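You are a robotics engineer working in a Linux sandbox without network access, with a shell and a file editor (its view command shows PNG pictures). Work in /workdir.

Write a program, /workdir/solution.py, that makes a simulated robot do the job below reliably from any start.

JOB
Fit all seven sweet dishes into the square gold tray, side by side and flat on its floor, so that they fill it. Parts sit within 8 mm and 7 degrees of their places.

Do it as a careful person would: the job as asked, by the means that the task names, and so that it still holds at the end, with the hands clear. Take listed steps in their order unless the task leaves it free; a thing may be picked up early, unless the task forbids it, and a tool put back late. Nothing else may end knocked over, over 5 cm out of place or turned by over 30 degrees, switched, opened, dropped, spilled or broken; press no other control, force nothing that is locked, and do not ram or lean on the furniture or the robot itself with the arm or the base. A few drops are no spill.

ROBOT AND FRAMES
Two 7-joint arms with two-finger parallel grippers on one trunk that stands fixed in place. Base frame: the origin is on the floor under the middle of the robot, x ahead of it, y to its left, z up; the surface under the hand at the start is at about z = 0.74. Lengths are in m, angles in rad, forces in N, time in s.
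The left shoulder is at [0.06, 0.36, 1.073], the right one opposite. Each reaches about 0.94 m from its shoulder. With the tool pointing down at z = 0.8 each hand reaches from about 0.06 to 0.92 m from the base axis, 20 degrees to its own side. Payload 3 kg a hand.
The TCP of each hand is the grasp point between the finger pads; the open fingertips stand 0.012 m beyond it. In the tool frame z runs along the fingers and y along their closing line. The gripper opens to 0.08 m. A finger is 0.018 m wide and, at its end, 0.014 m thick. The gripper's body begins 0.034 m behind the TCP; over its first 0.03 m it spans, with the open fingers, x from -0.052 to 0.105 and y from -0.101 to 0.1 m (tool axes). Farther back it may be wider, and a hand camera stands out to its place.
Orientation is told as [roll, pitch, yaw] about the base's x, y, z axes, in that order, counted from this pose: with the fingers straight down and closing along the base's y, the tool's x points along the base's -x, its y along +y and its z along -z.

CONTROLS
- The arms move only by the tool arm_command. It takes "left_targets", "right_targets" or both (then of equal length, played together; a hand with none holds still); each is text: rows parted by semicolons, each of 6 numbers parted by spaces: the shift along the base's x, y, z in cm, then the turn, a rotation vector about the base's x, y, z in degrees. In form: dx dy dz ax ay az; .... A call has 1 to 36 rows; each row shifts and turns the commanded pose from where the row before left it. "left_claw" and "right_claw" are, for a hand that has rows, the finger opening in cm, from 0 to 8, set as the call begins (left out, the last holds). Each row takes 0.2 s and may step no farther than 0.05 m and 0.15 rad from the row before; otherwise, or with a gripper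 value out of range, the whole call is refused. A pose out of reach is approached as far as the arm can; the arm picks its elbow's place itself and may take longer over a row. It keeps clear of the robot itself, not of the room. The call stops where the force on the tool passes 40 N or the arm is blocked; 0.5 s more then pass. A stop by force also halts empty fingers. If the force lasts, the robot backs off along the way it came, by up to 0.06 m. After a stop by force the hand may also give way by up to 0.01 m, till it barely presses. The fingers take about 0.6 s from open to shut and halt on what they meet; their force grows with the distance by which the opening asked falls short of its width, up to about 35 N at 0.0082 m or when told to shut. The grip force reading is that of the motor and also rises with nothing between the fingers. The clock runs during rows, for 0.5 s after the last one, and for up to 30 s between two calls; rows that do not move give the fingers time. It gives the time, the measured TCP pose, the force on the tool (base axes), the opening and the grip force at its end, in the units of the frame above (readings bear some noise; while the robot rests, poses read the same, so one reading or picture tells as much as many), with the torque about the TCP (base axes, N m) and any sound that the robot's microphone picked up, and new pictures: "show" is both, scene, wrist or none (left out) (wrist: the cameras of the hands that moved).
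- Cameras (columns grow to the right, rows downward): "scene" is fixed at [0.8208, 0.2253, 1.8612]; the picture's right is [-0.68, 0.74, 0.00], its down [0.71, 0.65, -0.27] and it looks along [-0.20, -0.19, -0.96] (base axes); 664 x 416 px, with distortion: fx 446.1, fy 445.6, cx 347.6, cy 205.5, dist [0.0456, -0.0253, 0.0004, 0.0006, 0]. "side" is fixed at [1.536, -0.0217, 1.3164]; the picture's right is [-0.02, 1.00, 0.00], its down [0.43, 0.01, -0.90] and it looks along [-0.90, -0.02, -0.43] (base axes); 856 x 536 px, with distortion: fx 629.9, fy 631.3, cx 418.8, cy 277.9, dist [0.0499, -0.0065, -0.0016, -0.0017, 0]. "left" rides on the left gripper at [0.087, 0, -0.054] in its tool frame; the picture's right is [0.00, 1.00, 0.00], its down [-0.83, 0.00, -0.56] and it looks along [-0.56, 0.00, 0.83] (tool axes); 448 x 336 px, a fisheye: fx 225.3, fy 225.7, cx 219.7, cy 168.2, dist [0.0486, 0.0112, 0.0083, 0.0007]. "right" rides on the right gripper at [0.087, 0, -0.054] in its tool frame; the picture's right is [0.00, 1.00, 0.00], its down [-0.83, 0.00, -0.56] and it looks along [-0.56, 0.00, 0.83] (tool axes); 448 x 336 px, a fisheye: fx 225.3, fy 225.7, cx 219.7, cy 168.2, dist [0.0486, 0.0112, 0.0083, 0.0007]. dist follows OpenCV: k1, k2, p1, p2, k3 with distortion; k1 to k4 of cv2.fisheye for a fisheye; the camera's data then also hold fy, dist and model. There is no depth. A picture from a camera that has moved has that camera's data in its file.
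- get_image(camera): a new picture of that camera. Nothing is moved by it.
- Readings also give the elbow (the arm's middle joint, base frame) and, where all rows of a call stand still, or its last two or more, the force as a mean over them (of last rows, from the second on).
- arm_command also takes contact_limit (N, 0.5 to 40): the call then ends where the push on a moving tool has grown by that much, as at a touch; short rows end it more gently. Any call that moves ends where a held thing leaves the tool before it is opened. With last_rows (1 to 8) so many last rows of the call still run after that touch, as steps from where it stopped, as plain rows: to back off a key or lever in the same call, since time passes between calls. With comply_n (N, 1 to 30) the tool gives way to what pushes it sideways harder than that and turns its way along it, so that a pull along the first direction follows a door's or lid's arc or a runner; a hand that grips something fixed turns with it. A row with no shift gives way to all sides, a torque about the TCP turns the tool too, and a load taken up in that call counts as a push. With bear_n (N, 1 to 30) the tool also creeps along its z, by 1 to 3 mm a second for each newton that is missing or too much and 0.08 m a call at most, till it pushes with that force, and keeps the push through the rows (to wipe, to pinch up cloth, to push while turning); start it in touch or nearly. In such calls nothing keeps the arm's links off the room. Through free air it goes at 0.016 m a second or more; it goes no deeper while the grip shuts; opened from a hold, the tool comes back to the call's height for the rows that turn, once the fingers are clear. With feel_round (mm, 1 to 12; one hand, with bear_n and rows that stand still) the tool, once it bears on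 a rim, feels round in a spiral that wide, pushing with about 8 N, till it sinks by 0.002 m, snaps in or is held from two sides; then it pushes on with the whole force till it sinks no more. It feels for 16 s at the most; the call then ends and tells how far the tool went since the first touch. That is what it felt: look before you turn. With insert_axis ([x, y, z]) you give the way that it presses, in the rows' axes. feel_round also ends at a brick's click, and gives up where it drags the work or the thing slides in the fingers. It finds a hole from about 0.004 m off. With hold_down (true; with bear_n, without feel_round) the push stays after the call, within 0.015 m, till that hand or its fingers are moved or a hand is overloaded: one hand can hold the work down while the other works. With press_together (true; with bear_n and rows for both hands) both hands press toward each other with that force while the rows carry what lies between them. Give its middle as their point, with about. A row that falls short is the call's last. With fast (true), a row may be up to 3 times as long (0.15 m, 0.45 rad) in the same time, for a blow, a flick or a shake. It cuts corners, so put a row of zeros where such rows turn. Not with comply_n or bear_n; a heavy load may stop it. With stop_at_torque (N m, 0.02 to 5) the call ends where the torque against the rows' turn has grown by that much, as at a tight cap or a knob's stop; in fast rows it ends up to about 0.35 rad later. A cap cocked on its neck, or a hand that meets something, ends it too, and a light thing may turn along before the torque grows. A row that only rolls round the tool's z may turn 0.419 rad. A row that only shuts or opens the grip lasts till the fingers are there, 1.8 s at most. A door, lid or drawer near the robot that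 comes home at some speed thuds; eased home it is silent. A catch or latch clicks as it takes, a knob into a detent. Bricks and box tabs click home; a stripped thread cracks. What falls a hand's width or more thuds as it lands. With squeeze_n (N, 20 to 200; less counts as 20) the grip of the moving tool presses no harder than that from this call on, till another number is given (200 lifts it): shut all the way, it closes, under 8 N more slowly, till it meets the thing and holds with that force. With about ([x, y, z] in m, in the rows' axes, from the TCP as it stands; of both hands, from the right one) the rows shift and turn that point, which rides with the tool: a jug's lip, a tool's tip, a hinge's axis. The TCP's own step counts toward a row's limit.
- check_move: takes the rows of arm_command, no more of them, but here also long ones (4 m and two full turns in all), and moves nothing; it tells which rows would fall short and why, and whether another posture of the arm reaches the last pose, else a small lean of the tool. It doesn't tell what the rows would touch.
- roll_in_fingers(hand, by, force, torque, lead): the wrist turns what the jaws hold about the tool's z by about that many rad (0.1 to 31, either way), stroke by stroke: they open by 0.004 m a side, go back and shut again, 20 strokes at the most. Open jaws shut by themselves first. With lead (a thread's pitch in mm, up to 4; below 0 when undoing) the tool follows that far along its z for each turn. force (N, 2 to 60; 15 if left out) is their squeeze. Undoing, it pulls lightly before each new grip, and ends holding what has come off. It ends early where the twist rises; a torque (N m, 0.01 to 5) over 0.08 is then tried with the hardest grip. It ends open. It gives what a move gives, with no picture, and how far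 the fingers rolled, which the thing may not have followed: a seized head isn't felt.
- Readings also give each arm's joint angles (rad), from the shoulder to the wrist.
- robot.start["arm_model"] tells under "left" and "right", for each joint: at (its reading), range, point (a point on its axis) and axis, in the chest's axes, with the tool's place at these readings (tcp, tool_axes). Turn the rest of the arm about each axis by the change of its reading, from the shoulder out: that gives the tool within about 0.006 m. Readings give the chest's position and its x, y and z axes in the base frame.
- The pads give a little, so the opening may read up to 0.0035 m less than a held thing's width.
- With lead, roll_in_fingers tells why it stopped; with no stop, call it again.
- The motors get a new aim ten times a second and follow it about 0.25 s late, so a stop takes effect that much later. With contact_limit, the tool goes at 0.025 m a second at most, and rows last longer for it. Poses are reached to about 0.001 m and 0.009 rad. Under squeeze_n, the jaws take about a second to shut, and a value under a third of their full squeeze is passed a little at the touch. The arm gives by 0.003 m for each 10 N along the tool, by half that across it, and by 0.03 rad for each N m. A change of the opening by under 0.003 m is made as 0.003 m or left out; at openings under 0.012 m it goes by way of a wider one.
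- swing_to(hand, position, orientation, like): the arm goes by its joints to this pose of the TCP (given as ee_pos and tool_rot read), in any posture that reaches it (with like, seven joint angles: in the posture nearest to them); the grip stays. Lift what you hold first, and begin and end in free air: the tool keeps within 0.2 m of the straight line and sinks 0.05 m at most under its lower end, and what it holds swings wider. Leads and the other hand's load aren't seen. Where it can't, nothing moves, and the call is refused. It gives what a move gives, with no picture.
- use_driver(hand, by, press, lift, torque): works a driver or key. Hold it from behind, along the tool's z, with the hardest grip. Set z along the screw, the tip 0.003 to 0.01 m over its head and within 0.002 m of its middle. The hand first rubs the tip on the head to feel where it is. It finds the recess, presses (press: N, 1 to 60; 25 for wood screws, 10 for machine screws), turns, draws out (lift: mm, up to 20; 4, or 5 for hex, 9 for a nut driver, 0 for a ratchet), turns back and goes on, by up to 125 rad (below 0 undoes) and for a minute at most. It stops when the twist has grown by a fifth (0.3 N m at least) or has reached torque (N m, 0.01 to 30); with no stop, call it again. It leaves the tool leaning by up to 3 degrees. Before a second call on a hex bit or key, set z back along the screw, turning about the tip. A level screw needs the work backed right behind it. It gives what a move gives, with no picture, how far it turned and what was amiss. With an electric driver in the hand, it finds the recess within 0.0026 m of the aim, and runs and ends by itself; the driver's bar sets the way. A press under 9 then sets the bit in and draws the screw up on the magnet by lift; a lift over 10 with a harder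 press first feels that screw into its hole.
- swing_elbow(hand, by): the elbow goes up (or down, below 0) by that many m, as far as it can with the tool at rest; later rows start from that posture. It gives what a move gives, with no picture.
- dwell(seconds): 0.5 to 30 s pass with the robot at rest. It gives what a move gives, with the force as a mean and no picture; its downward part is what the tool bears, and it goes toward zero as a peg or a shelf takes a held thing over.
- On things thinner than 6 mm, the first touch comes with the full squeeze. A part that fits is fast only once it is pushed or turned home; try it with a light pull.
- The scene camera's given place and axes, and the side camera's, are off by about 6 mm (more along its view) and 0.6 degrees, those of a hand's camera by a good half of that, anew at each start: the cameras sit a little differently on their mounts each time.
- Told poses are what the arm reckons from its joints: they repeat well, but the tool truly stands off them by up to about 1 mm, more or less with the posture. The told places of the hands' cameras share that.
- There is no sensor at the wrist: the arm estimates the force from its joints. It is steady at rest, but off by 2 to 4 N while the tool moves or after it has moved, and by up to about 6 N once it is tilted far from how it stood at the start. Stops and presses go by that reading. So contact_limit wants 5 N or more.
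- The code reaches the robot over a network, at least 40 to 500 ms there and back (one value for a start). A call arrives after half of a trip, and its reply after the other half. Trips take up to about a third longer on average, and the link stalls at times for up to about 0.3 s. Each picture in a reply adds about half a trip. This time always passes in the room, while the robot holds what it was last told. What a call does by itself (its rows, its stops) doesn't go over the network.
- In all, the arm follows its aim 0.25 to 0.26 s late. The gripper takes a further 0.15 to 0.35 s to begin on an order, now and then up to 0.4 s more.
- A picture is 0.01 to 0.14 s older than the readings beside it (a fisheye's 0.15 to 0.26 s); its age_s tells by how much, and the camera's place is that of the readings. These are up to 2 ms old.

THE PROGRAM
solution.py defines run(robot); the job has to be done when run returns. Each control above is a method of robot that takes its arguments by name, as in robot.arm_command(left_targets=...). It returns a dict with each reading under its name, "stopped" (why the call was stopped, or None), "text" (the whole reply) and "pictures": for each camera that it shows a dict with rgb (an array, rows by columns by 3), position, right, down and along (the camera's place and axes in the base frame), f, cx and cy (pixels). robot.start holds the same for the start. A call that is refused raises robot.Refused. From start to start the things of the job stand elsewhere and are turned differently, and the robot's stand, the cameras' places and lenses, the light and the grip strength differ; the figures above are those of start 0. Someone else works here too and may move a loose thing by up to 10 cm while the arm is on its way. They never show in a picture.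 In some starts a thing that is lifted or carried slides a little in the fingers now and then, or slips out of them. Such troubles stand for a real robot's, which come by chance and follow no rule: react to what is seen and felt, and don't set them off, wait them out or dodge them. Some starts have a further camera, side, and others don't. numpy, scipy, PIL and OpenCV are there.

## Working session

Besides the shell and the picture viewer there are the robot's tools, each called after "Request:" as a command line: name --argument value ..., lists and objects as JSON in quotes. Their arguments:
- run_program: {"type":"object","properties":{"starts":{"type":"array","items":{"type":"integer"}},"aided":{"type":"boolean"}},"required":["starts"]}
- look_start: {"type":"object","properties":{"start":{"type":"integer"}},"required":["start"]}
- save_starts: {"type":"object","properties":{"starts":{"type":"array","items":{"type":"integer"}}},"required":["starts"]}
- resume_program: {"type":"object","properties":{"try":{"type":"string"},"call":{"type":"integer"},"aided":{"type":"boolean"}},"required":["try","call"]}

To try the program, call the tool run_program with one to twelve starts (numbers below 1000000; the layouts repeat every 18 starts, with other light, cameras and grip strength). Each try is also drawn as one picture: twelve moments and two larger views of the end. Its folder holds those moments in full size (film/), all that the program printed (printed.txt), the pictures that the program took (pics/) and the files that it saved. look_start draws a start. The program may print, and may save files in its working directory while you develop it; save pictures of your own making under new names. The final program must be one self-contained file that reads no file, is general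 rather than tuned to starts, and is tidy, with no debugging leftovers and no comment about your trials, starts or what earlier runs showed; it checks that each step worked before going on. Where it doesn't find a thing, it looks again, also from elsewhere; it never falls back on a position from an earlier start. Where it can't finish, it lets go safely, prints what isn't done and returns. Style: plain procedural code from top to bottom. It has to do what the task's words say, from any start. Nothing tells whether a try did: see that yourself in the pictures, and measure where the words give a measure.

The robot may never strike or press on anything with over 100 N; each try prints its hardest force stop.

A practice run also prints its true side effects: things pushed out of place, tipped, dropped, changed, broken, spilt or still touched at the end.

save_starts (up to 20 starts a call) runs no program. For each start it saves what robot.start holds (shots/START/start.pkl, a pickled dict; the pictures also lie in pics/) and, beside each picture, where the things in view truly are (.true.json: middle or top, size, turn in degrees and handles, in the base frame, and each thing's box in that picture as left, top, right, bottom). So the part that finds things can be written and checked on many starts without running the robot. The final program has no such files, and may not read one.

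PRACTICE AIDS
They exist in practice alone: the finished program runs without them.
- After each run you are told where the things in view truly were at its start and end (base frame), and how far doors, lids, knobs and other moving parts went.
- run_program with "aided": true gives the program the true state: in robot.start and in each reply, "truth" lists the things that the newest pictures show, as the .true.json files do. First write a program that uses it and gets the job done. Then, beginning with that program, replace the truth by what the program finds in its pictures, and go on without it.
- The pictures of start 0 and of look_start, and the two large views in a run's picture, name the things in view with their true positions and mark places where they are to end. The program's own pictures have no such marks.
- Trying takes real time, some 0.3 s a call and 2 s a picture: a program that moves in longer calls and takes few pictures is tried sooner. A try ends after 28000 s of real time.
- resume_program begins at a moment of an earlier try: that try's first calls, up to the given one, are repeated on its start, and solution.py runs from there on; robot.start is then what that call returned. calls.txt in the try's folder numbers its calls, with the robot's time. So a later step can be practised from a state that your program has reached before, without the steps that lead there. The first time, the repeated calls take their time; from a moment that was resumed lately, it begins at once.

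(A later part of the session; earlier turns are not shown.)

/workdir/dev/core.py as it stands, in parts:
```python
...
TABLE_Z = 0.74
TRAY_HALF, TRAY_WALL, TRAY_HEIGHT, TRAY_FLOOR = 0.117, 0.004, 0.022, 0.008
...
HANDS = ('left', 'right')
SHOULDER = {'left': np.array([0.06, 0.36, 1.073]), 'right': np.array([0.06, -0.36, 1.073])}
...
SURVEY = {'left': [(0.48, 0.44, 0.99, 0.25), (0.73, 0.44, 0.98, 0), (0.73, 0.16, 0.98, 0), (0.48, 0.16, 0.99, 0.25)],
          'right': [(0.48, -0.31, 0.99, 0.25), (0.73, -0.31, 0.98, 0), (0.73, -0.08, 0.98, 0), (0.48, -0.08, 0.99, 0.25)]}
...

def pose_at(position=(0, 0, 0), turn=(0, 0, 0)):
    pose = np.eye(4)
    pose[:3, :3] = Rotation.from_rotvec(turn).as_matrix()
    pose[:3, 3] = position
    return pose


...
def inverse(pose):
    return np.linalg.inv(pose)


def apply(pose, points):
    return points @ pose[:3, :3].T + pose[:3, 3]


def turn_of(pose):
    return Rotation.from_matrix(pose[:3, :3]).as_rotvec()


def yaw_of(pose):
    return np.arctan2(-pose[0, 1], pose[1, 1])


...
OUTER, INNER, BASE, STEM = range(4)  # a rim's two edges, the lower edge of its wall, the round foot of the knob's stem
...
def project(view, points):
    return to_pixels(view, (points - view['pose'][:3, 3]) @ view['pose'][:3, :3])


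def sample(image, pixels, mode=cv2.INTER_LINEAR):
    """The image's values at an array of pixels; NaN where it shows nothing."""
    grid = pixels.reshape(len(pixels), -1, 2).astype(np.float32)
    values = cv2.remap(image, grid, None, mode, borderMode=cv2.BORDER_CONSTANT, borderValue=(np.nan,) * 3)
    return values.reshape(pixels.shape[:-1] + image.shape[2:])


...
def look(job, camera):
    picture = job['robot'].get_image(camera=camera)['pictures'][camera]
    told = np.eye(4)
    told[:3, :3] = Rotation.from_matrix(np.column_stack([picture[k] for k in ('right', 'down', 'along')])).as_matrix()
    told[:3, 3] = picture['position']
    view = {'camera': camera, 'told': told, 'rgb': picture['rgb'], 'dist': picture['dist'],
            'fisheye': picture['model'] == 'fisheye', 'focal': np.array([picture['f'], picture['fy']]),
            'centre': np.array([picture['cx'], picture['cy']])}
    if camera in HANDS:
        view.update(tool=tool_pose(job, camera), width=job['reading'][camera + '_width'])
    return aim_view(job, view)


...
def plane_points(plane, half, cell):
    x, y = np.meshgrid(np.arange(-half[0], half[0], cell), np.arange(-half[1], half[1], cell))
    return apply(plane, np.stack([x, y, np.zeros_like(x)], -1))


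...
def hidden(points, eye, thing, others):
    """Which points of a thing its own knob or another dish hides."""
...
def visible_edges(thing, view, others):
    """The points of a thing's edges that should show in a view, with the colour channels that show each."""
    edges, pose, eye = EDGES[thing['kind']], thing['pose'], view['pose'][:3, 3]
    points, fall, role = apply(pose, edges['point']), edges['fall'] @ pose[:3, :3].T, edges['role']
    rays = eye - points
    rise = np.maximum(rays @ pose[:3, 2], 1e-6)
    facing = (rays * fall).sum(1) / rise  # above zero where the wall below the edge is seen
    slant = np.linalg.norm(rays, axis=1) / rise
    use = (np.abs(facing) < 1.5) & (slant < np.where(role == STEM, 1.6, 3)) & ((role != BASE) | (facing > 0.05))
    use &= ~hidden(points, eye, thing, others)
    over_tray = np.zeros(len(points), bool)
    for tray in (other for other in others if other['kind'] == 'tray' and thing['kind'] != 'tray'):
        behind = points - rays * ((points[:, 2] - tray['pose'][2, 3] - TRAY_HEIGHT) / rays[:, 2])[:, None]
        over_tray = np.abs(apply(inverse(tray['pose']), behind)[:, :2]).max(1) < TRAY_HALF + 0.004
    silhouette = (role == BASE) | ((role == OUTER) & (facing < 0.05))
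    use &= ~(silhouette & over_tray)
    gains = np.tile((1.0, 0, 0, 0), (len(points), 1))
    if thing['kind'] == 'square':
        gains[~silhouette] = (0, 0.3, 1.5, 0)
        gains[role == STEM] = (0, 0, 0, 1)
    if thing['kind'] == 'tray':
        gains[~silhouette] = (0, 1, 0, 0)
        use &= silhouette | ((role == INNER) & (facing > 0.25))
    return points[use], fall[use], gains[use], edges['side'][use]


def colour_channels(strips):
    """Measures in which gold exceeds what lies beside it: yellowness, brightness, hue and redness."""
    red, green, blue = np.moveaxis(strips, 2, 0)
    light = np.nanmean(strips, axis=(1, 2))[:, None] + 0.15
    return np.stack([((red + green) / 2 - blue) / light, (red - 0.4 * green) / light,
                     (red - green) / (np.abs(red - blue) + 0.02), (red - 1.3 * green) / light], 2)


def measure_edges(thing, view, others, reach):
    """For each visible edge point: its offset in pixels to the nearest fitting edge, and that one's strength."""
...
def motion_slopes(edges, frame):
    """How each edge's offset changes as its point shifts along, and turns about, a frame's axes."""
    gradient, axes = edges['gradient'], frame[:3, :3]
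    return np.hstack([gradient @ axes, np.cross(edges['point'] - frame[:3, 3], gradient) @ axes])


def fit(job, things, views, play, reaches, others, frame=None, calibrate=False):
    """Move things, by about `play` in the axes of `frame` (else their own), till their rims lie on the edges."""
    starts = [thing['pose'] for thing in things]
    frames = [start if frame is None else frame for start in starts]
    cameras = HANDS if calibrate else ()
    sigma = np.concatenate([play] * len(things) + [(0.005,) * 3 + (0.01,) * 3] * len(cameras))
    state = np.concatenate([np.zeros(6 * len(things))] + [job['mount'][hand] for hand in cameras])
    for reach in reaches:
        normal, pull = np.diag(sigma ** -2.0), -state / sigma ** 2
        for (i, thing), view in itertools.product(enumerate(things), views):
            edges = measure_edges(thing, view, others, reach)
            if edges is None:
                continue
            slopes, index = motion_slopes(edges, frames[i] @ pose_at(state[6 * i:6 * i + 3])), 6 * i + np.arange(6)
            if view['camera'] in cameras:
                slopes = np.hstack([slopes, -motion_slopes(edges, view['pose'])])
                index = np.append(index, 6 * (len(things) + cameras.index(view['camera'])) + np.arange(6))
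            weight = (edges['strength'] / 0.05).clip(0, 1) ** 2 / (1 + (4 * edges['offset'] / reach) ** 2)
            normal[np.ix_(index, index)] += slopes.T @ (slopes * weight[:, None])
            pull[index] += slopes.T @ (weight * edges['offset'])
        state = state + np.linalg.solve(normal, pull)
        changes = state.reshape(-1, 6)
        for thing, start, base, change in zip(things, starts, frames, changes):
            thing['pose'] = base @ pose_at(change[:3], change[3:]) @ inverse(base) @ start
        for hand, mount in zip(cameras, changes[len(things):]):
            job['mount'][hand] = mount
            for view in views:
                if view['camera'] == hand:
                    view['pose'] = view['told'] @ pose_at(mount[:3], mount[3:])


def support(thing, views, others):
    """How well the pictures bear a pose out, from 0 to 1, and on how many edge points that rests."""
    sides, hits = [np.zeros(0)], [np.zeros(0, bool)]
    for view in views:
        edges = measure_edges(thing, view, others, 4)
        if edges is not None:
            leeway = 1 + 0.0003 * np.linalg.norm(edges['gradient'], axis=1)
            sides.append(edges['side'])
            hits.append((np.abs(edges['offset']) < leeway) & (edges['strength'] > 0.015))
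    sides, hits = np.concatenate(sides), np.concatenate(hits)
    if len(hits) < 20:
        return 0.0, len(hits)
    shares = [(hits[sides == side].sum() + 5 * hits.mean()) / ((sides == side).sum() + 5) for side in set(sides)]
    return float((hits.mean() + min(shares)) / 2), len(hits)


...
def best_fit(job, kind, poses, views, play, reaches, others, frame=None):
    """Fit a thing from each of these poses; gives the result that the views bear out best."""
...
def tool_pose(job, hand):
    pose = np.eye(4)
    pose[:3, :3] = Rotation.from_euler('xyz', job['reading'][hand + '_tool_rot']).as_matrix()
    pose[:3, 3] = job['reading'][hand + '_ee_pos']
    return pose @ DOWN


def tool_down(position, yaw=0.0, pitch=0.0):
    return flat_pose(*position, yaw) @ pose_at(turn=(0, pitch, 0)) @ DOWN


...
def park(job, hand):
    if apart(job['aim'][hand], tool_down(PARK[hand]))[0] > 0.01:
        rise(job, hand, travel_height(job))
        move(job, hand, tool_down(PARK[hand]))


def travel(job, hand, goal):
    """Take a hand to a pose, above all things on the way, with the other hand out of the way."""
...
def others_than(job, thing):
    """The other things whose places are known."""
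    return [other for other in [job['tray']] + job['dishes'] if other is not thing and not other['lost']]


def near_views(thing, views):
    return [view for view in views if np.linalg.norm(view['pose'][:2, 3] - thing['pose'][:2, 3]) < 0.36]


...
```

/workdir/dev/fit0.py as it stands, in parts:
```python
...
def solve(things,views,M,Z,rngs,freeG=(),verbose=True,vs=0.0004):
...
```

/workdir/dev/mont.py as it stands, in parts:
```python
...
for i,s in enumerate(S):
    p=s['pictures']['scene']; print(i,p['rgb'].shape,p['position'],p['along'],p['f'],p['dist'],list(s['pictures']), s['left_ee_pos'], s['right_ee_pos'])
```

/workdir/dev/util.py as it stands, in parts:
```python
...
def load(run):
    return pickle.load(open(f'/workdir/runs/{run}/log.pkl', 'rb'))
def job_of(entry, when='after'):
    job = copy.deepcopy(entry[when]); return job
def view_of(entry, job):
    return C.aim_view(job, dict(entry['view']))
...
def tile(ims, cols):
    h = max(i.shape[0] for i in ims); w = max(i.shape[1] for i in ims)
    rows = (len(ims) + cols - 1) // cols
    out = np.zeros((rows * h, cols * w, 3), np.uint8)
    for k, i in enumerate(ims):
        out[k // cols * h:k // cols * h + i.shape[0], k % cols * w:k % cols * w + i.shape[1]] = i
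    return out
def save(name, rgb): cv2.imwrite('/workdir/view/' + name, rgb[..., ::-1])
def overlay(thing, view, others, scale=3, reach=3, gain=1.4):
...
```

```bash
cd /workdir && python3 - <<'E'
s=open('dev/core.py').read()
old=s[s.index("    use = (np.abs(facing) < 1.5) & (slant"):s.index("def colour_channels")]
new='''    use = (np.abs(facing) < 1.5) & (slant < np.where(role == STEM, 1.6, 3)) & ~hidden(points, eye, thing, others)
    silhouette = (role == OUTER) & (facing < 0.05)
    for tray in (other for other in others if other['kind'] == 'tray' and thing['kind'] != 'tray'):
        behind = points - rays * ((points[:, 2] - tray['pose'][2, 3] - TRAY_HEIGHT) / rays[:, 2])[:, None]
        use &= ~silhouette | (np.abs(apply(inverse(tray['pose']), behind)[:, :2]).max(1) > TRAY_HALF + 0.004)
    gains = np.tile((1.0, 0, 0, 0), (len(points), 1))
    if thing['kind'] == 'square':
        gains[~silhouette] = (0, 0.3, 1.5, 0)
        gains[role == STEM] = (0, 0, 0, 1)
    if thing['kind'] == 'tray':  # seen at a glancing angle, its polished wall mirrors the table
        gains[role == INNER] = (0, 1, 0, 0)
        use &= np.select([role == OUTER, role == BASE], [facing < 0.35, facing > 0.3], np.abs(facing - 0.25) < 0.75)
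    return points[use], fall[use], gains[use], edges['side'][use]


'''
s=s.replace(old,new)
old=s[s.index("def fit(job"):s.index("def support(")]
new='''def fit(job, things, views, play, reaches, others, frame=None, calibrate=False):
    """Move things by about `play` till their rims lie on the edges: each in its own axes, or as one in a frame's."""
    starts = [thing['pose'] for thing in things]
    frames = starts if frame is None else [frame]
    cameras = HANDS if calibrate else ()
    sigma = np.concatenate([play] * len(frames) + [(0.005,) * 3 + (0.01,) * 3] * len(cameras))
    state = np.concatenate([np.zeros(6 * len(frames))] + [job['mount'][hand] for hand in cameras])
    for reach in reaches:
        normal, pull = np.diag(sigma ** -2.0), -state / sigma ** 2
        for (i, thing), view in itertools.product(enumerate(things), views):
            edges, k = measure_edges(thing, view, others, reach), i % len(frames)
            if edges is None:
                continue
            slopes, index = motion_slopes(edges, frames[k] @ pose_at(state[6 * k:6 * k + 3])), 6 * k + np.arange(6)
            if view['camera'] in cameras:
                slopes = np.hstack([slopes, -motion_slopes(edges, view['pose'])])
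                index = np.append(index, 6 * (len(frames) + cameras.index(view['camera'])) + np.arange(6))
            weight = (edges['strength'] / 0.05).clip(0, 1) ** 2 / (1 + (4 * edges['offset'] / reach) ** 2)
            normal[np.ix_(index, index)] += slopes.T @ (slopes * weight[:, None])
            pull[index] += slopes.T @ (weight * edges['offset'])
        state = state + np.linalg.solve(normal, pull)
        changes = [pose_at(change[:3], change[3:]) for change in state.reshape(-1, 6)]
        for thing, start, (base, change) in zip(things, starts, itertools.cycle(zip(frames, changes))):
            thing['pose'] = base @ change @ inverse(base) @ start
        for hand, mount in zip(cameras, state.reshape(-1, 6)[len(frames):]):
            job['mount'][hand] = mount
            for view in (view for view in views if view['camera'] == hand):
                view['pose'] = view['told'] @ pose_at(mount[:3], mount[3:])


'''
s=s.replace(old,new)
open('dev/core.py','w').write(s)
E
cat > dev/t_group.py <<'E'
from util import *
import sys
# replay survey calibration, then single-view tray and group fits against poses fixed from the final views
for run in sys.argv[1:]:
    L=load(run); print(run)
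    job=job_of(L[15],'before'); views=[view_of(e,job) for e in L[:14]]
    things=[job['tray']]+job['dishes']; m0=dict(job['mount']); p0=job['tray']['pose']
    C.fit(job,things,views,np.array([0.01,0.01,0.0004,C.FIXED,C.FIXED,0.1]),C.NARROW*2,things,calibrate=True)
    print(' tray change',np.round((job['tray']['pose']-p0)[:3,3]*1000,2),{h:np.round((job['mount'][h]-m0[h])*1000,2).tolist() for h in m0}, C.support(job['tray'],C.near_views(job['tray'],views),things))
    tray0=job['tray']; mount=job['mount']
    for k,e in enumerate(L[:58]):
        if e['who'] not in('look_while_lowering','let_go','set_in_tray'): continue
        j=job_of(e,'after'); j['mount']=mount; v=view_of(e,j)
        t=dict(tray0); others=[d for d in j['dishes'] if not d['lost']]
        C.fit(j,[t],[v],C.RESTING,C.NARROW,others)
        s=C.support(t,[v],others)
        print('  ',k,e['who'][:6],e['view']['camera'][0],np.round((t['pose']-tray0['pose'])[:2,3]*1000,1),'%.2f'%np.degrees(C.yaw_of(C.inverse(tray0['pose'])@t['pose'])),'%.2f %d'%s)
E
cd dev && python3 t_group.py 008_start3 008_start12 008_start17 008_start2 | awk '{printf "%s%s", $0, (NR%2?"\t| ":"\n")}'
```

```text
008_start3	|  tray change [-0.01 -0.06  0.17] {'left': [-0.12, 0.06, -0.17, -0.14, 0.27, -0.25], 'right': [-0.03, -0.09, -0.16, -0.5, 0.05, 0.07]} (0.889847527149415, 4523)
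   19 look_w r [-0.3 -0.2] -0.02 1.00 212	|    20 look_w r [-0.2 -0.1] -0.05 1.00 208
   21 set_in r [-0.3  0. ] 0.13 1.00 78	|    22 let_go r [-0.5  0. ] -0.01 1.00 215
   24 look_w l [-0.7  0.2] -0.13 0.75 151	|    25 look_w l [-0.1 -0.3] 0.05 0.41 51
   26 set_in l [ 0.1 -0. ] -0.08 0.00 2	|    27 let_go l [-0.3 -0.2] -0.11 1.00 196
   29 look_w r [-0.  -0.1] -0.03 0.77 104	|    30 look_w r [-0.2 -0.2] -0.03 0.79 98
   31 set_in r [-0.2 -0.4] 0.03 0.84 94	|    32 let_go r [-0.1 -0.3] 0.01 0.91 100
   34 look_w r [ 0.  -0.6] -0.00 0.86 225	|    35 look_w r [-0.1 -0.5] 0.11 0.93 185
   36 set_in r [-0.4 -0.5] 0.14 1.00 77	|    37 let_go r [-0.3 -0.6] 0.02 0.95 200
   39 look_w l [0.5 0.4] -0.30 0.83 125	|    40 look_w l [-0.   0.1] -0.05 0.88 100
   41 set_in l [-0.1  0.2] -0.11 1.00 60	|    42 let_go l [0.  0.2] -0.00 1.00 134
   44 look_w l [-0.2  0. ] -0.05 1.00 53	|    45 look_w l [ 0.1 -0. ] -0.09 1.00 50
   46 set_in l [ 0.2 -0. ] -0.07 0.00 13	|    47 let_go l [ 0. -0.] -0.09 1.00 54
   49 look_w l [0.  0.1] 0.02 0.61 187	|    50 look_w l [ 0.3 -0.1] 0.09 0.72 173
   51 set_in l [0.4 0. ] 0.03 1.00 132	|    52 let_go l [-0.2 -0.1] -0.02 0.86 256
008_start12	|  tray change [-0.03 -0.02  0.04] {'left': [-0.02, -0.12, -0.09, -0.47, -0.01, -0.36], 'right': [0.14, -0.17, -0.13, -0.5, -0.4, -0.06]} (0.908661536398945, 4983)
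   16 look_w l [-0.1 -0.5] -0.14 0.74 156	|    17 look_w l [-0.4 -0.2] 0.01 0.50 57
   18 set_in l [-0.   0.3] 0.21 1.00 43	|    19 let_go l [-0.3  0.3] 0.03 1.00 218
   21 look_w r [-0.1 -0.4] -0.49 0.56 266	|    22 look_w r [0.1 0.1] 0.01 0.78 263
   23 set_in r [0.3 0.4] -0.02 1.00 124	|    24 let_go r [-0.1  0.4] -0.06 0.88 339
   26 look_w r [-0.3 -0. ] -0.06 0.87 296	|    27 look_w r [-0.6 -0. ] -0.04 0.95 296
   28 set_in r [-0.9  0.2] -0.05 0.94 286	|    29 let_go r [-0.3 -0. ] -0.01 0.95 296
   36 look_w r [0.1 0.2] -0.10 0.47 67	|    37 look_w r [0.1 0.3] -0.11 0.56 152
   38 set_in r [-0.   0.5] -0.06 1.00 80	|    39 let_go r [0.1 0.4] -0.13 1.00 178
   41 look_w l [0.2 0.2] 0.07 0.84 92	|    42 look_w l [0.3 0.1] 0.03 0.88 66
   43 set_in l [0.4 0. ] -0.18 0.88 32	|    44 let_go l [-0.5  0. ] 0.04 1.00 102
   46 look_w l [0.1 0. ] -0.05 1.00 56	|    47 look_w l [0.1 0. ] -0.10 1.00 48
   48 set_in l [0.3 0. ] -0.04 0.00 7	|    49 let_go l [0.1 0. ] -0.01 1.00 56
008_start17	|  tray change [-0.02 -0.05  0.03] {'left': [0.04, 0.01, -0.11, -0.04, 0.01, -0.65], 'right': [0.22, 0.25, -0.08, 1.13, -0.76, -0.25]} (0.9069264577077076, 4608)
   16 look_w r [0.5 0.7] 0.04 0.63 124	|    17 look_w r [-0.1 -0. ] 0.02 0.38 47
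   18 set_in r [-0.5 -0.1] -0.12 1.00 42	|    19 let_go r [-0.3  0.4] -0.04 0.89 161
   21 look_w l [-0.2 -0.7] 0.04 1.00 104	|    22 look_w l [-0.  -0.1] -0.06 0.33 50
   23 set_in l [ 0.1 -0.4] -0.02 0.95 42	|    24 let_go l [-0.2 -0.4] 0.07 1.00 137
   26 look_w r [ 0.3 -0.1] -0.02 0.87 296	|    27 look_w r [-0.2 -0.1] -0.04 0.91 296
   28 set_in r [-0.6 -0.1] -0.05 0.89 282	|    29 let_go r [ 0.1 -0.1] 0.01 0.94 296
   31 look_w r [ 0. -0.] -0.02 0.04 25	|    32 look_w r [0.8 0.1] -0.21 0.56 67
   33 set_in r [0.8 0.5] 0.03 1.00 33	|    34 let_go r [-0.   0.2] -0.10 0.98 95
   36 look_w l [ 0.  -0.3] -0.05 0.85 92	|    37 look_w l [ 0.3 -0.3] -0.06 0.88 100
   38 set_in l [0.4 0.1] -0.17 1.00 33	|    39 let_go l [ 0.2 -0.6] -0.12 1.00 103
   41 look_w l [ 0.2 -0.5] 0.01 1.00 148	|    42 look_w l [ 0.6 -0.9] 0.00 0.68 176
   43 set_in l [ 0.1 -0.8] -0.08 0.98 119	|    44 let_go l [ 0.2 -0.9] -0.04 0.99 279
008_start2	|  tray change [-0.04 -0.03  0.13] {'left': [0.3, -0.17, -0.15, -0.89, -0.97, -0.54], 'right': [0.14, -0.75, -0.28, -2.73, -0.56, 0.7]} (0.8980177304061311, 4613)
   16 look_w l [-0.5 -0.2] -0.49 0.66 124	|    17 look_w l [0. 0.] -0.05 0.64 50
   18 set_in l [0.2 0. ] -0.02 1.00 43	|    19 let_go l [ 0.1 -0.1] -0.04 1.00 177
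   21 look_w l [ 0.1 -0.1] -0.03 0.58 253	|    22 look_w l [ 0.1 -0.5] 0.03 0.79 206
   23 set_in l [-0.4 -0.5] -0.02 1.00 122	|    24 let_go l [-0.1  0.1] -0.06 0.73 255
   26 look_w r [-0.1 -0.1] -0.07 0.74 102	|    27 look_w r [-0.3  0.2] -0.05 0.79 98
   28 set_in r [-0.2  0.1] 0.04 0.79 91	|    29 let_go r [-0.2 -0.1] -0.12 0.85 98
   31 look_w r [ 0.5 -0.1] -0.08 0.67 227	|    32 look_w r [ 0.  -0.2] 0.08 0.89 184
   33 set_in r [-0.3 -0. ] 0.09 1.00 77	|    34 let_go r [-0.2 -0.2] 0.09 0.96 200
   36 look_w l [0.2 0.2] 0.05 0.79 92	|    37 look_w l [0.2 0. ] 0.03 0.90 41
   38 set_in l [0. 0.] 0.00 0.00 0	|    39 let_go l [0.2 0.1] -0.04 1.00 103
   41 look_w l [-0.2 -0.4] -0.01 1.00 93	|    42 look_w l [-0.   0.1] 0.13 1.00 26
   43 set_in l [0. 0.] 0.00 0.00 0	|    44 let_go l [-0.2  0.1] 0.06 1.00 57
   52 look_w l [0.  0.6] 0.02 1.00 49	|    53 look_w l [-0.1 -0. ] -0.00 0.00 1
   54 set_in l [0. 0.] 0.00 0.00 0	|    55 let_go l [0.  0.2] -0.04 1.00 43
```

```bash
cd /workdir && cat > dev/t_insp.py <<'E'
from util import *
import sys
ims=[]
for run,ks in (('008_start3',(53,54,55)),('008_start2',(56,57,58))):
    L=load(run); print([L[k]['who'] for k in ks])
    job=job_of(L[ks[-1]],'after'); views=[view_of(L[k],job) for k in ks]
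    for d in job['dishes']: d['lost']=False
    for d in job['dishes']:
        oth=C.others_than(job,d)
        s0=C.support(d,views,oth)
        seen=C.best_fit(job,d['kind'],[d['pose']],views,C.FREE,C.NARROW,oth)
        e=C.inverse(job['tray']['pose']@d['slot'])@seen['pose']
        print(d['kind'],'%.2f %d'%s0,'%.2f'%seen['support'],np.round(e[:3,3]*1000,1),np.round(np.degrees(C.turn_of(e)),1))
    for d in job['dishes'][5:6]:
        for v in views: ims.append(overlay(d,v,C.others_than(job,d),scale=5))
save('ov.png',tile(ims,3))
E
cd dev && python3 t_insp.py
```

```text
['views_of', 'views_of', 'views_of']
large 1.00 524 1.00 [0.  2.3 0.1] [ 0.7 -0.5  0.1]
large 0.99 475 0.99 [-0.2 -0.5 -0.2] [1.1 0.6 0. ]
medium 0.91 374 0.93 [-2.1 -0.8 -1. ] [-1.9 -0.  -0.2]
slanted 0.95 336 0.95 [-0.1 -0.1 -0.3] [ 1.6  0.3 -0. ]
square 0.95 419 0.95 [-0.8  0.   0.3] [-1.000e-01  6.000e-01 -1.799e+02]
small 1.00 222 1.00 [-1.2  2.6  0.4] [ 4.2  0.2 -0. ]
small 0.85 266 0.85 [-3.7  1.4  0.6] [2.  1.2 0.1]
['views_of', 'views_of', 'views_of']
large 1.00 490 1.00 [-1.5 -0.3  0.4] [0.2 0.5 0. ]
large 0.99 533 0.99 [ 0.1 -1.   0.3] [ 0.1 -0.3  0. ]
medium 0.84 391 0.87 [-2.2 -0.7 -1.1] [-0.9  1.   0.2]
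slanted 1.00 329 1.00 [-0.4 -0.6 -0.5] [  0.5  -1.1 179.9]
square 0.77 400 0.77 [-0.1  1.1  0.4] [  0.4  -0.1 -90. ]
small 1.00 220 1.00 [-0.8  1.3 -0.1] [2.6 0.  0.4]
small 0.97 246 0.99 [0.9 0.9 0.7] [ 1.1  0.3 -0.1]
```

View /workdir/view/ov.png

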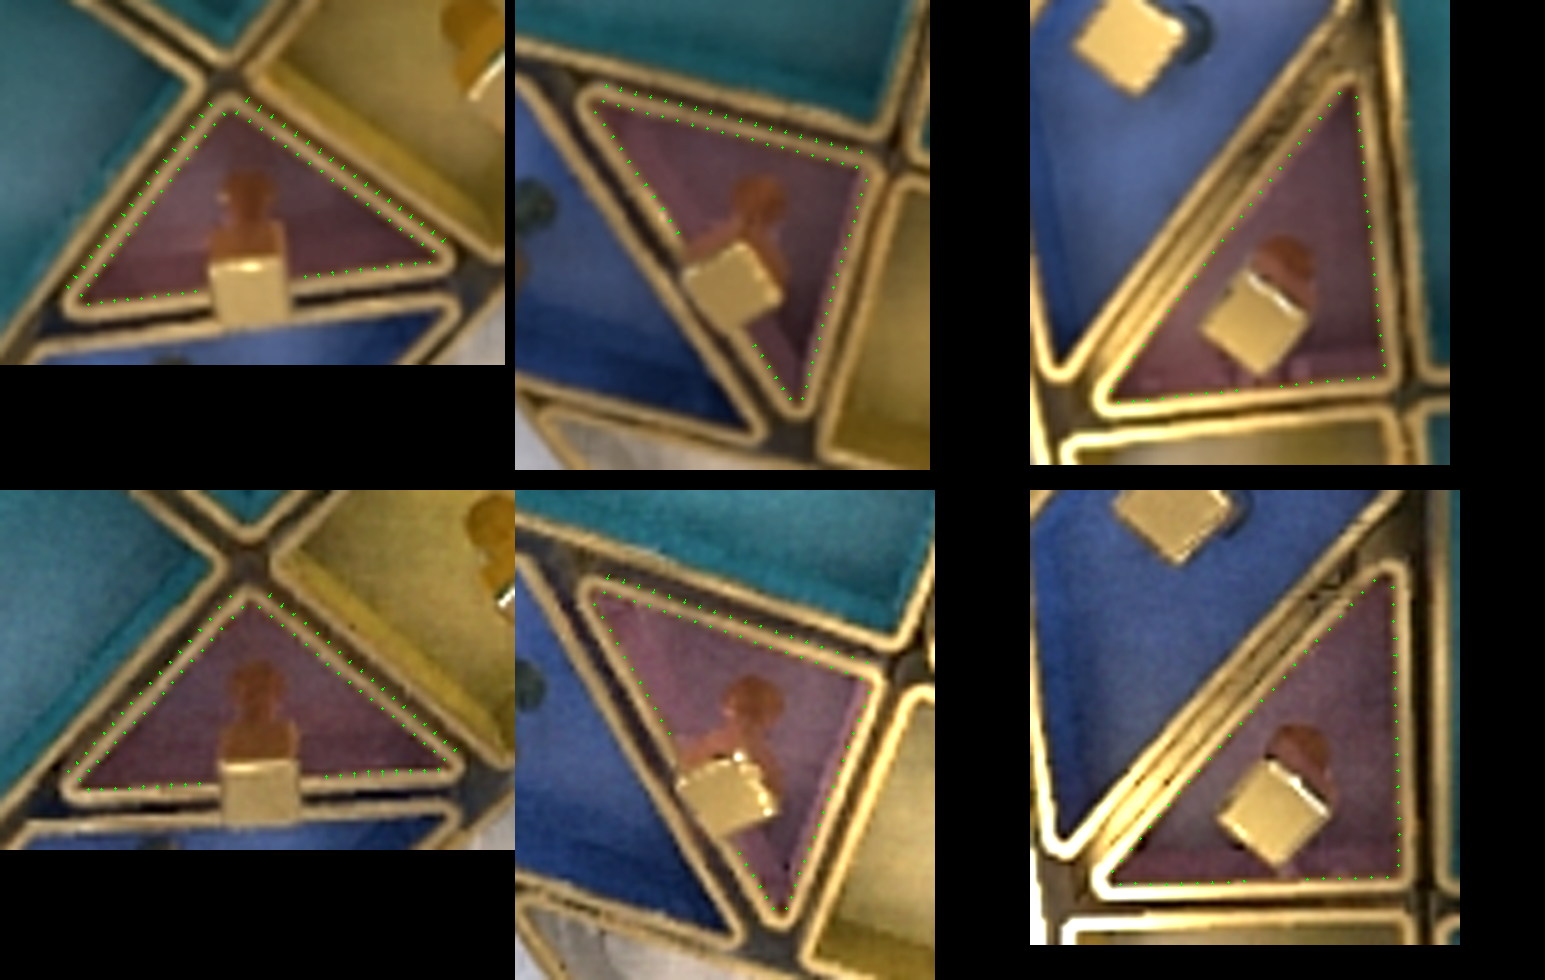

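```bash
cd /workdir && cat > dev/exp_elbow.py <<'E'

def run(robot):
    job = {'robot': robot, 'reading': robot.start, 'table': TABLE_Z, 'dishes': [], 'held': None}
    job['aim'] = {hand: tool_pose(job, hand) for hand in HANDS}
    def show(tag, hand='right'):
        r = job['reading']; e = np.array(r[hand + '_elbow']) - SHOULDER[hand]; a = np.array(r[hand + '_ee_pos']) - SHOULDER[hand]
        lat = (a[0] * e[1] - a[1] * e[0]) / np.hypot(*a[:2])
        print(tag, 't', r['t'], 'elbow', r[hand + '_elbow'], 'lat %.3f' % lat, 'q', r[hand + '_joint angles'], r['stopped'])
    show('start')
    for rep, yaw in enumerate((0, 0, 0.4, 0.4, 0, 0.4)):
        for x, y, z, pitch in SURVEY['right']:
            travel(job, 'right', tool_down((x, y, z), yaw, pitch)); show('  sweep')
        park(job, 'right'); show('park')
        if rep in (3, 5):
            job['reading'] = robot.swing_elbow(hand='right', by=0.2); show('swung'); print(job['reading']['text'][:300])
    for yaw in (2.5, -1.5, 3.0, -1.8, 0):
        travel(job, 'right', tool_down((0.6, 0.05, 0.9), yaw)); show('  tray %.1f' % yaw)
        travel(job, 'right', tool_down((0.6, -0.3, 0.9), 0.5)); show('  side')
        park(job, 'right'); show('park')
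    job['reading'] = robot.swing_elbow(hand='right', by=0.2); show('swung'); print(job['reading']['text'][:300])
E
cat dev/core.py dev/exp_elbow.py > solution.py
```

```text
(no output)
```

Request:
run_program --starts '[3]' --aided true

```text
start 3: the program ran to its end; ended at 135 s after 49 calls; force stops 0; side effects: pressed on wallx- with the arm or base; picture: runs/009_start3/film.png
truly, at the start (base frame, m): gold sweet tray middle [0.539, 0.05, 0.751], turned 176.0 degrees; large teal dish middle [0.499, 0.268, 0.767], turned -6.0 degrees; large teal dish middle [0.611, -0.151, 0.767], turned -177.0 degrees; cream dish middle [0.344, -0.227, 0.767], turned -152.0 degrees; slanted blue dish middle [0.6, -0.402, 0.767], turned -16.0 degrees; small pink dish middle [0.74, 0.378, 0.767], turned 165.0 degrees; square yellow dish middle [0.585, 0.483, 0.767], turned 0.0 degrees; small pink dish middle [0.469, 0.444, 0.767], turned 126.0 degrees
truly, at the end (base frame, m): gold sweet tray middle [0.539, 0.05, 0.751], turned 176.0 degrees; large teal dish middle [0.499, 0.268, 0.767], turned -6.0 degrees; large teal dish middle [0.611, -0.151, 0.767], turned -177.0 degrees; cream dish middle [0.344, -0.227, 0.767], turned -152.0 degrees; slanted blue dish middle [0.6, -0.402, 0.767], turned -16.0 degrees; small pink dish middle [0.74, 0.378, 0.767], turned 165.0 degrees; square yellow dish middle [0.585, 0.483, 0.767], turned 0.0 degrees; small pink dish middle [0.469, 0.444, 0.767], turned 126.0 degrees
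501, 0.4197, 1.0496]
left_tool_rot: [0.0, 0.002, 0.002]
left_wrist_force: [0.2, -1.0, -1.4]
left_torque: [0.06, -0.03, -0.04]
left_width: 0.08
left_grasp_force: 0.1
left_joint angles: [-0.042, -0.822, -0.154, 2.834, -0.126, 1.129, -0.093]
left_elbow: [-0.1161, 0.3649, 1.348]
  tray 2.5 t 77.8 elbow [0.242, -0.196, 1.289] lat 0.021 q [0.787, 0.593, -0.161, 1.681, 0.12, 0.88, -1.923] None
  side t 81.8 elbow [0.208, -0.2861, 1.354] lat 0.057 q [0.773, 0.309, -0.66, 2.232, 0.297, 0.689, -0.592] None
park t 85.5 elbow [-0.066, -0.472, 1.3519] lat -0.098 q [0.529, -0.771, -0.415, 2.817, -0.34, 1.073, 0.335] stopped in row 9 (right hand): the arm was blocked; the commanded pose is now the measured one
  tray -1.5 t 88.9 elbow [0.239, -0.1939, 1.2901] lat 0.024 q [0.806, 0.592, -0.18, 1.684, 0.129, 0.878, 2.07] None
  side t 92.9 elbow [0.2139, -0.341, 1.36] lat 0.002 q [0.138, 0.241, -0.026, 2.241, 0.009, 0.663, -0.396] None
park t 95.5 elbow [-0.1181, -0.3778, 1.3461] lat 0.001 q [0.103, -0.836, 0.0, 2.848, 0.002, 1.131, 0.098] None
  tray 3.0 t 100.9 elbow [0.265, -0.2271, 1.2901] lat -0.018 q [0.531, 0.59, 0.138, 1.682, -0.099, 0.881, -2.29] None
  side t 105.5 elbow [0.2111, -0.314, 1.359] lat 0.029 q [0.489, 0.257, -0.377, 2.243, 0.155, 0.663, -0.501] None
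park t 108.1 elbow [-0.1069, -0.4439, 1.3411] lat -0.066 q [0.358, -0.855, -0.244, 2.841, -0.201, 1.148, 0.284] None
  tray -1.8 t 115.7 elbow [0.2878, -0.258, 1.2832] lat -0.057 q [0.281, 0.635, 0.431, 1.672, -0.323, 0.909, -3.646] None
  side t 122.5 elbow [0.212, -0.3241, 1.3599] lat 0.019 q [0.368, 0.246, -0.257, 2.243, 0.106, 0.661, -0.468] None
park t 125.0 elbow [-0.1119, -0.423, 1.3442] lat -0.045 q [0.276, -0.845, -0.169, 2.845, -0.136, 1.138, 0.222] None
  tray 0.0 t 128.4 elbow [0.26, -0.222, 1.2911] lat -0.011 q [0.572, 0.586, 0.089, 1.686, -0.061, 0.873, 0.686] None
  side t 131.2 elbow [0.2138, -0.345, 1.36] lat -0.002 q [0.075, 0.239, 0.037, 2.246, -0.023, 0.651, -0.367] None
park t 133.8 elbow [-0.118, -0.371, 1.3471] lat 0.007 q [0.073, -0.833, 0.03, 2.843, 0.023, 1.133, 0.082] None
swung t 134.7 elbow [-0.118, -0.371, 1.3471] lat 0.007 q [0.073, -0.831, 0.03, 2.843, 0.023, 1.133, 0.082] None
t: 134.7
left_ee_pos: [0.3503, 0.4198, 1.0497]
left_tool_rot: [0.0, 0.002, 0.0]
left_wrist_force: [0.4, -0.7, -0.2]
left_torque: [0.03, 0.0, -0.11]
left_width: 0.08
left_grasp_force: 0.0
left_joint angles: [-0.044, -0.822, -0.154, 2.834, -0.126, 1.127, -0.094]
left_elbow: [-0.1159, 0.3651, 1.348]
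ri
```

```bash
cd /workdir && grep -v "^left_\|^right_\|^t:\|^chest\|^ri$" runs/009_start3/printed.txt | head -48 | cut -c1-200
```

```text
start t 0.0 elbow [0.0559, -0.3489, 1.3991] lat 0.012 q [0.096, -0.262, 0.141, 2.499, 0.049, 0.902, 0.204] None
  sweep t 3.6 elbow [0.1021, -0.3531, 1.397] lat 0.002 q [0.044, -0.126, 0.065, 2.396, 0.037, 1.122, 0.082] None
  sweep t 6.0 elbow [0.2739, -0.3478, 1.319] lat -0.004 q [0.04, 0.461, 0.042, 1.665, -0.028, 1.019, 0.096] None
  sweep t 8.1 elbow [0.2999, -0.2729, 1.2769] lat -0.012 q [0.312, 0.644, 0.112, 1.372, -0.075, 1.129, 0.433] None
  sweep t 10.5 elbow [0.156, -0.3082, 1.381] lat -0.010 q [0.333, 0.087, 0.216, 2.15, 0.126, 1.122, 0.489] None
park t 13.1 elbow [-0.1171, -0.3859, 1.346] lat -0.007 q [0.134, -0.834, -0.031, 2.848, -0.021, 1.126, 0.12] None
  sweep t 14.9 elbow [0.1009, -0.3571, 1.397] lat -0.002 q [0.152, -0.131, -0.044, 2.403, 0.024, 1.114, 0.093] None
  sweep t 17.3 elbow [0.2731, -0.339, 1.3192] lat 0.005 q [0.12, 0.461, -0.052, 1.665, 0.023, 1.019, 0.059] None
  sweep t 19.5 elbow [0.2969, -0.264, 1.2761] lat -0.003 q [0.375, 0.646, 0.028, 1.365, -0.019, 1.134, 0.405] None
  sweep t 21.8 elbow [0.154, -0.306, 1.3808] lat -0.007 q [0.422, 0.084, 0.124, 2.15, 0.134, 1.124, 0.48] None
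park t 24.4 elbow [-0.1141, -0.4079, 1.345] lat -0.030 q [0.218, -0.84, -0.113, 2.845, -0.091, 1.136, 0.178] None
  sweep t 26.4 elbow [0.1011, -0.3619, 1.3971] lat -0.007 q [0.328, -0.136, -0.185, 2.407, -0.094, 1.107, -0.199] None
  sweep t 28.8 elbow [0.273, -0.3259, 1.3189] lat 0.018 q [0.223, 0.468, -0.173, 1.665, 0.091, 1.018, -0.38] None
  sweep t 31.0 elbow [0.2911, -0.2498, 1.276] lat 0.012 q [0.48, 0.648, -0.113, 1.367, 0.075, 1.133, -0.044] None
  sweep t 33.4 elbow [0.155, -0.2967, 1.3789] lat 0.000 q [0.611, 0.099, -0.038, 2.121, 0.047, 1.168, 0.152] None
park t 36.0 elbow [-0.1099, -0.4351, 1.3419] lat -0.057 q [0.323, -0.852, -0.209, 2.845, -0.173, 1.141, 0.255] None
  sweep t 37.9 elbow [0.1019, -0.368, 1.3968] lat -0.013 q [0.475, -0.138, -0.328, 2.403, -0.117, 1.114, -0.18] None
  sweep t 40.3 elbow [0.272, -0.3089, 1.3161] lat 0.035 q [0.363, 0.485, -0.34, 1.66, 0.18, 1.031, -0.435] None
  sweep t 42.5 elbow [0.2849, -0.2351, 1.274] lat 0.029 q [0.592, 0.658, -0.265, 1.37, 0.176, 1.134, -0.096] None
  sweep t 44.9 elbow [0.152, -0.2932, 1.3792] lat 0.005 q [0.773, 0.103, -0.202, 2.119, 0.066, 1.168, 0.138] None
park t 47.5 elbow [-0.103, -0.4651, 1.3349] lat -0.088 q [0.438, -0.876, -0.319, 2.84, -0.269, 1.164, 0.335] None
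swung t 48.5 elbow [-0.1091, -0.44, 1.3409] lat -0.062 q [0.34, -0.855, -0.227, 2.843, -0.19, 1.147, 0.267] None
r
  sweep t 50.3 elbow [0.1042, -0.369, 1.397] lat -0.014 q [0.442, -0.131, -0.33, 2.398, -0.01, 1.117, 0.124] None
  sweep t 52.6 elbow [0.2721, -0.3131, 1.3169] lat 0.031 q [0.332, 0.48, -0.302, 1.662, 0.161, 1.026, -0.019] None
  sweep t 54.8 elbow [0.2872, -0.239, 1.2742] lat 0.024 q [0.564, 0.656, -0.227, 1.363, 0.152, 1.143, 0.319] None
  sweep t 57.2 elbow [0.151, -0.3, 1.381] lat -0.000 q [0.693, 0.086, -0.148, 2.147, 0.152, 1.133, 0.464] None
park t 59.8 elbow [-0.1049, -0.461, 1.336] lat -0.083 q [0.422, -0.873, -0.305, 2.84, -0.251, 1.162, 0.321] None
  sweep t 61.8 elbow [0.1039, -0.376, 1.396] lat -0.021 q [0.644, -0.147, -0.492, 2.402, -0.143, 1.119, -0.157] None
  sweep t 64.2 elbow [0.2709, -0.2931, 1.313] lat 0.051 q [0.483, 0.51, -0.485, 1.66, 0.265, 1.038, -0.487] None
  sweep t 66.5 elbow [0.2799, -0.2221, 1.2709] lat 0.042 q [0.679, 0.679, -0.387, 1.361, 0.265, 1.15, -0.14] None
  sweep t 68.8 elbow [0.1499, -0.2891, 1.379] lat 0.009 q [0.909, 0.108, -0.344, 2.119, 0.084, 1.168, 0.126] None
park t 72.2 elbow [-0.0689, -0.476, 1.3491] lat -0.092 q [0.56, -0.794, -0.372, 2.808, -0.29, 1.131, 0.387] stopped in row 9 (right hand): the arm was blocked (forearm on something outside); the comma
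swung t 73.2 elbow [-0.0762, -0.455, 1.3539] lat -0.070 q [0.471, -0.773, -0.286, 2.812, -0.223, 1.115, 0.328] None
  tray 2.5 t 77.8 elbow [0.242, -0.196, 1.289] lat 0.021 q [0.787, 0.593, -0.161, 1.681, 0.12, 0.88, -1.923] None
  side t 81.8 elbow [0.208, -0.2861, 1.354] lat 0.057 q [0.773, 0.309, -0.66, 2.232, 0.297, 0.689, -0.592] None
park t 85.5 elbow [-0.066, -0.472, 1.3519] lat -0.098 q [0.529, -0.771, -0.415, 2.817, -0.34, 1.073, 0.335] stopped in row 9 (right hand): the arm was blocked; the commanded pose is now the measured o
  tray -1.5 t 88.9 elbow [0.239, -0.1939, 1.2901] lat 0.024 q [0.806, 0.592, -0.18, 1.684, 0.129, 0.878, 2.07] None
  side t 92.9 elbow [0.2139, -0.341, 1.36] lat 0.002 q [0.138, 0.241, -0.026, 2.241, 0.009, 0.663, -0.396] None
park t 95.5 elbow [-0.1181, -0.3778, 1.3461] lat 0.001 q [0.103, -0.836, 0.0, 2.848, 0.002, 1.131, 0.098] None
  tray 3.0 t 100.9 elbow [0.265, -0.2271, 1.2901] lat -0.018 q [0.531, 0.59, 0.138, 1.682, -0.099, 0.881, -2.29] None
  side t 105.5 elbow [0.2111, -0.314, 1.359] lat 0.029 q [0.489, 0.257, -0.377, 2.243, 0.155, 0.663, -0.501] None
park t 108.1 elbow [-0.1069, -0.4439, 1.3411] lat -0.066 q [0.358, -0.855, -0.244, 2.841, -0.201, 1.148, 0.284] None
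  tray -1.8 t 115.7 elbow [0.2878, -0.258, 1.2832] lat -0.057 q [0.281, 0.635, 0.431, 1.672, -0.323, 0.909, -3.646] None
  side t 122.5 elbow [0.212, -0.3241, 1.3599] lat 0.019 q [0.368, 0.246, -0.257, 2.243, 0.106, 0.661, -0.468] None
park t 125.0 elbow [-0.1119, -0.423, 1.3442] lat -0.045 q [0.276, -0.845, -0.169, 2.845, -0.136, 1.138, 0.222] None
  tray 0.0 t 128.4 elbow [0.26, -0.222, 1.2911] lat -0.011 q [0.572, 0.586, 0.089, 1.686, -0.061, 0.873, 0.686] None
  side t 131.2 elbow [0.2138, -0.345, 1.36] lat -0.002 q [0.075, 0.239, 0.037, 2.246, -0.023, 0.651, -0.367] None
```

```bash
cd /workdir && cat > dev/t_wall.py <<'E'
from util import *
import json
ims=[]
for n in range(18):
    st=pickle.load(open(f'/workdir/shots/{n}/start.pkl','rb'))
    p=st['pictures']['scene']
    told=np.eye(4); told[:3,:3]=np.column_stack([p[k] for k in('right','down','along')]); told[:3,3]=p['position']
    v={'pose':told,'dist':p['dist'],'fisheye':False,'focal':np.array([p['f'],p['fy']]),'centre':np.array([p['cx'],p['cy']])}
    pts=C.plane_points(C.pose_at((0.55,-0.5,0.74)),(0.6,0.2),0.002)
    im=np.nan_to_num(C.sample(p['rgb'].astype(np.float32),C.project(v,pts))*1.2).clip(0,255).astype(np.uint8)
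    for y in (-0.6,-0.55,-0.5,-0.45):
        r=int((y+0.7)/0.002); im[r,::6]=(255,0,0) if y!=-0.5 else (0,0,255)
    T=json.load(open(f'/workdir/shots/{n}/pics/000_scene.true.json'))['things']
    tr=[t for t in T if 'tray' in t['name']][0]
    cv2.putText(im,'%d tray %.3f %.3f'%(n,*tr['centre'][:2]),(5,190),0,0.6,(255,255,0),2)
    ims.append(im)
    print(n,tr['centre'][:2],'min y',min(t['centre'][1] for t in T),st['right_elbow'],st['right_ee_pos'],st['chest position'],st['chest axes'][0])
save('wall.png',tile(ims,3))
E
cd dev && python3 t_wall.py
```

```text
0 [0.653, 0.024] min y -0.448 [0.1309, -0.351, 1.3919] [0.5874, -0.2926, 1.0599] [-0.0001, 0.0001, 1.0729] [1.0, 0.0004, 0.0]
1 [0.596, 0.002] min y -0.404 [0.1868, -0.3349, 1.3727] [0.6179, -0.235, 0.9957] [0.0001, 0.0002, 1.0732] [1.0, 0.0004, 0.0]
2 [0.62, 0.112] min y -0.283 [0.139, -0.3319, 1.389] [0.5442, -0.1855, 0.9906] [-0.0001, -0.0, 1.0729] [1.0, 0.0004, 0.0]
3 [0.539, 0.05] min y -0.402 [0.0559, -0.3489, 1.3991] [0.4867, -0.2549, 1.0193] [0.0002, 0.0, 1.073] [1.0, 0.0004, 0.0]
4 [0.606, -0.074] min y -0.429 [0.1191, -0.3579, 1.3941] [0.5696, -0.3409, 1.0376] [0.0002, 0.0, 1.0731] [1.0, 0.0004, 0.0]
5 [0.516, 0.107] min y -0.301 [0.216, -0.3249, 1.358] [0.6619, -0.2041, 1.0305] [-0.0001, -0.0001, 1.0731] [1.0, 0.0004, 0.0]
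6 [0.627, 0.114] min y -0.308 [0.1161, -0.333, 1.394] [0.5371, -0.1459, 1.063] [-0.0001, -0.0001, 1.0729] [1.0, 0.0004, 0.0]
7 [0.678, 0.056] min y -0.359 [0.0801, -0.3479, 1.3991] [0.5242, -0.2075, 1.083] [0.0001, 0.0001, 1.0728] [1.0, 0.0, 0.0]
8 [0.639, -0.004] min y -0.423 [0.1282, -0.349, 1.392] [0.5517, -0.2842, 0.9909] [-0.0001, -0.0001, 1.0729] [1.0, 0.0004, 0.0]
9 [0.536, 0.054] min y -0.401 [0.182, -0.3312, 1.375] [0.6149, -0.2135, 1.0123] [0.0, -0.0001, 1.0731] [1.0, 0.0, 0.0]
10 [0.591, -0.061] min y -0.482 [0.027, -0.3589, 1.398] [0.4745, -0.339, 1.035] [0.0001, 0.0, 1.0731] [1.0, 0.0, 0.0]
11 [0.653, -0.014] min y -0.403 [0.1009, -0.348, 1.397] [0.5253, -0.2657, 1.0002] [-0.0, -0.0001, 1.0732] [1.0, 0.0004, 0.0]
12 [0.639, 0.047] min y -0.362 [0.1421, -0.335, 1.3881] [0.5842, -0.1963, 1.0673] [-0.0, 0.0, 1.0732] [1.0, 0.0004, 0.0]
13 [0.666, -0.023] min y -0.45 [0.1519, -0.3449, 1.386] [0.5909, -0.2726, 1.0148] [0.0, -0.0002, 1.0729] [1.0, 0.0004, 0.0]
14 [0.658, -0.002] min y -0.366 [0.136, -0.338, 1.3901] [0.5595, -0.2154, 1.0114] [0.0, 0.0, 1.073] [1.0, 0.0004, 0.0]
15 [0.653, -0.002] min y -0.376 [0.1411, -0.3419, 1.389] [0.5946, -0.2394, 1.0734] [-0.0002, -0.0, 1.073] [1.0, 0.0004, 0.0]
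16 [0.638, 0.044] min y -0.434 [0.137, -0.3381, 1.39] [0.5704, -0.2165, 1.0296] [0.0001, -0.0, 1.0731] [1.0, 0.0004, 0.0]
17 [0.633, 0.101] min y -0.349 [0.16, -0.3221, 1.382] [0.5735, -0.1551, 1.0123] [-0.0001, -0.0001, 1.0731] [1.0, 0.0, 0.0]
```

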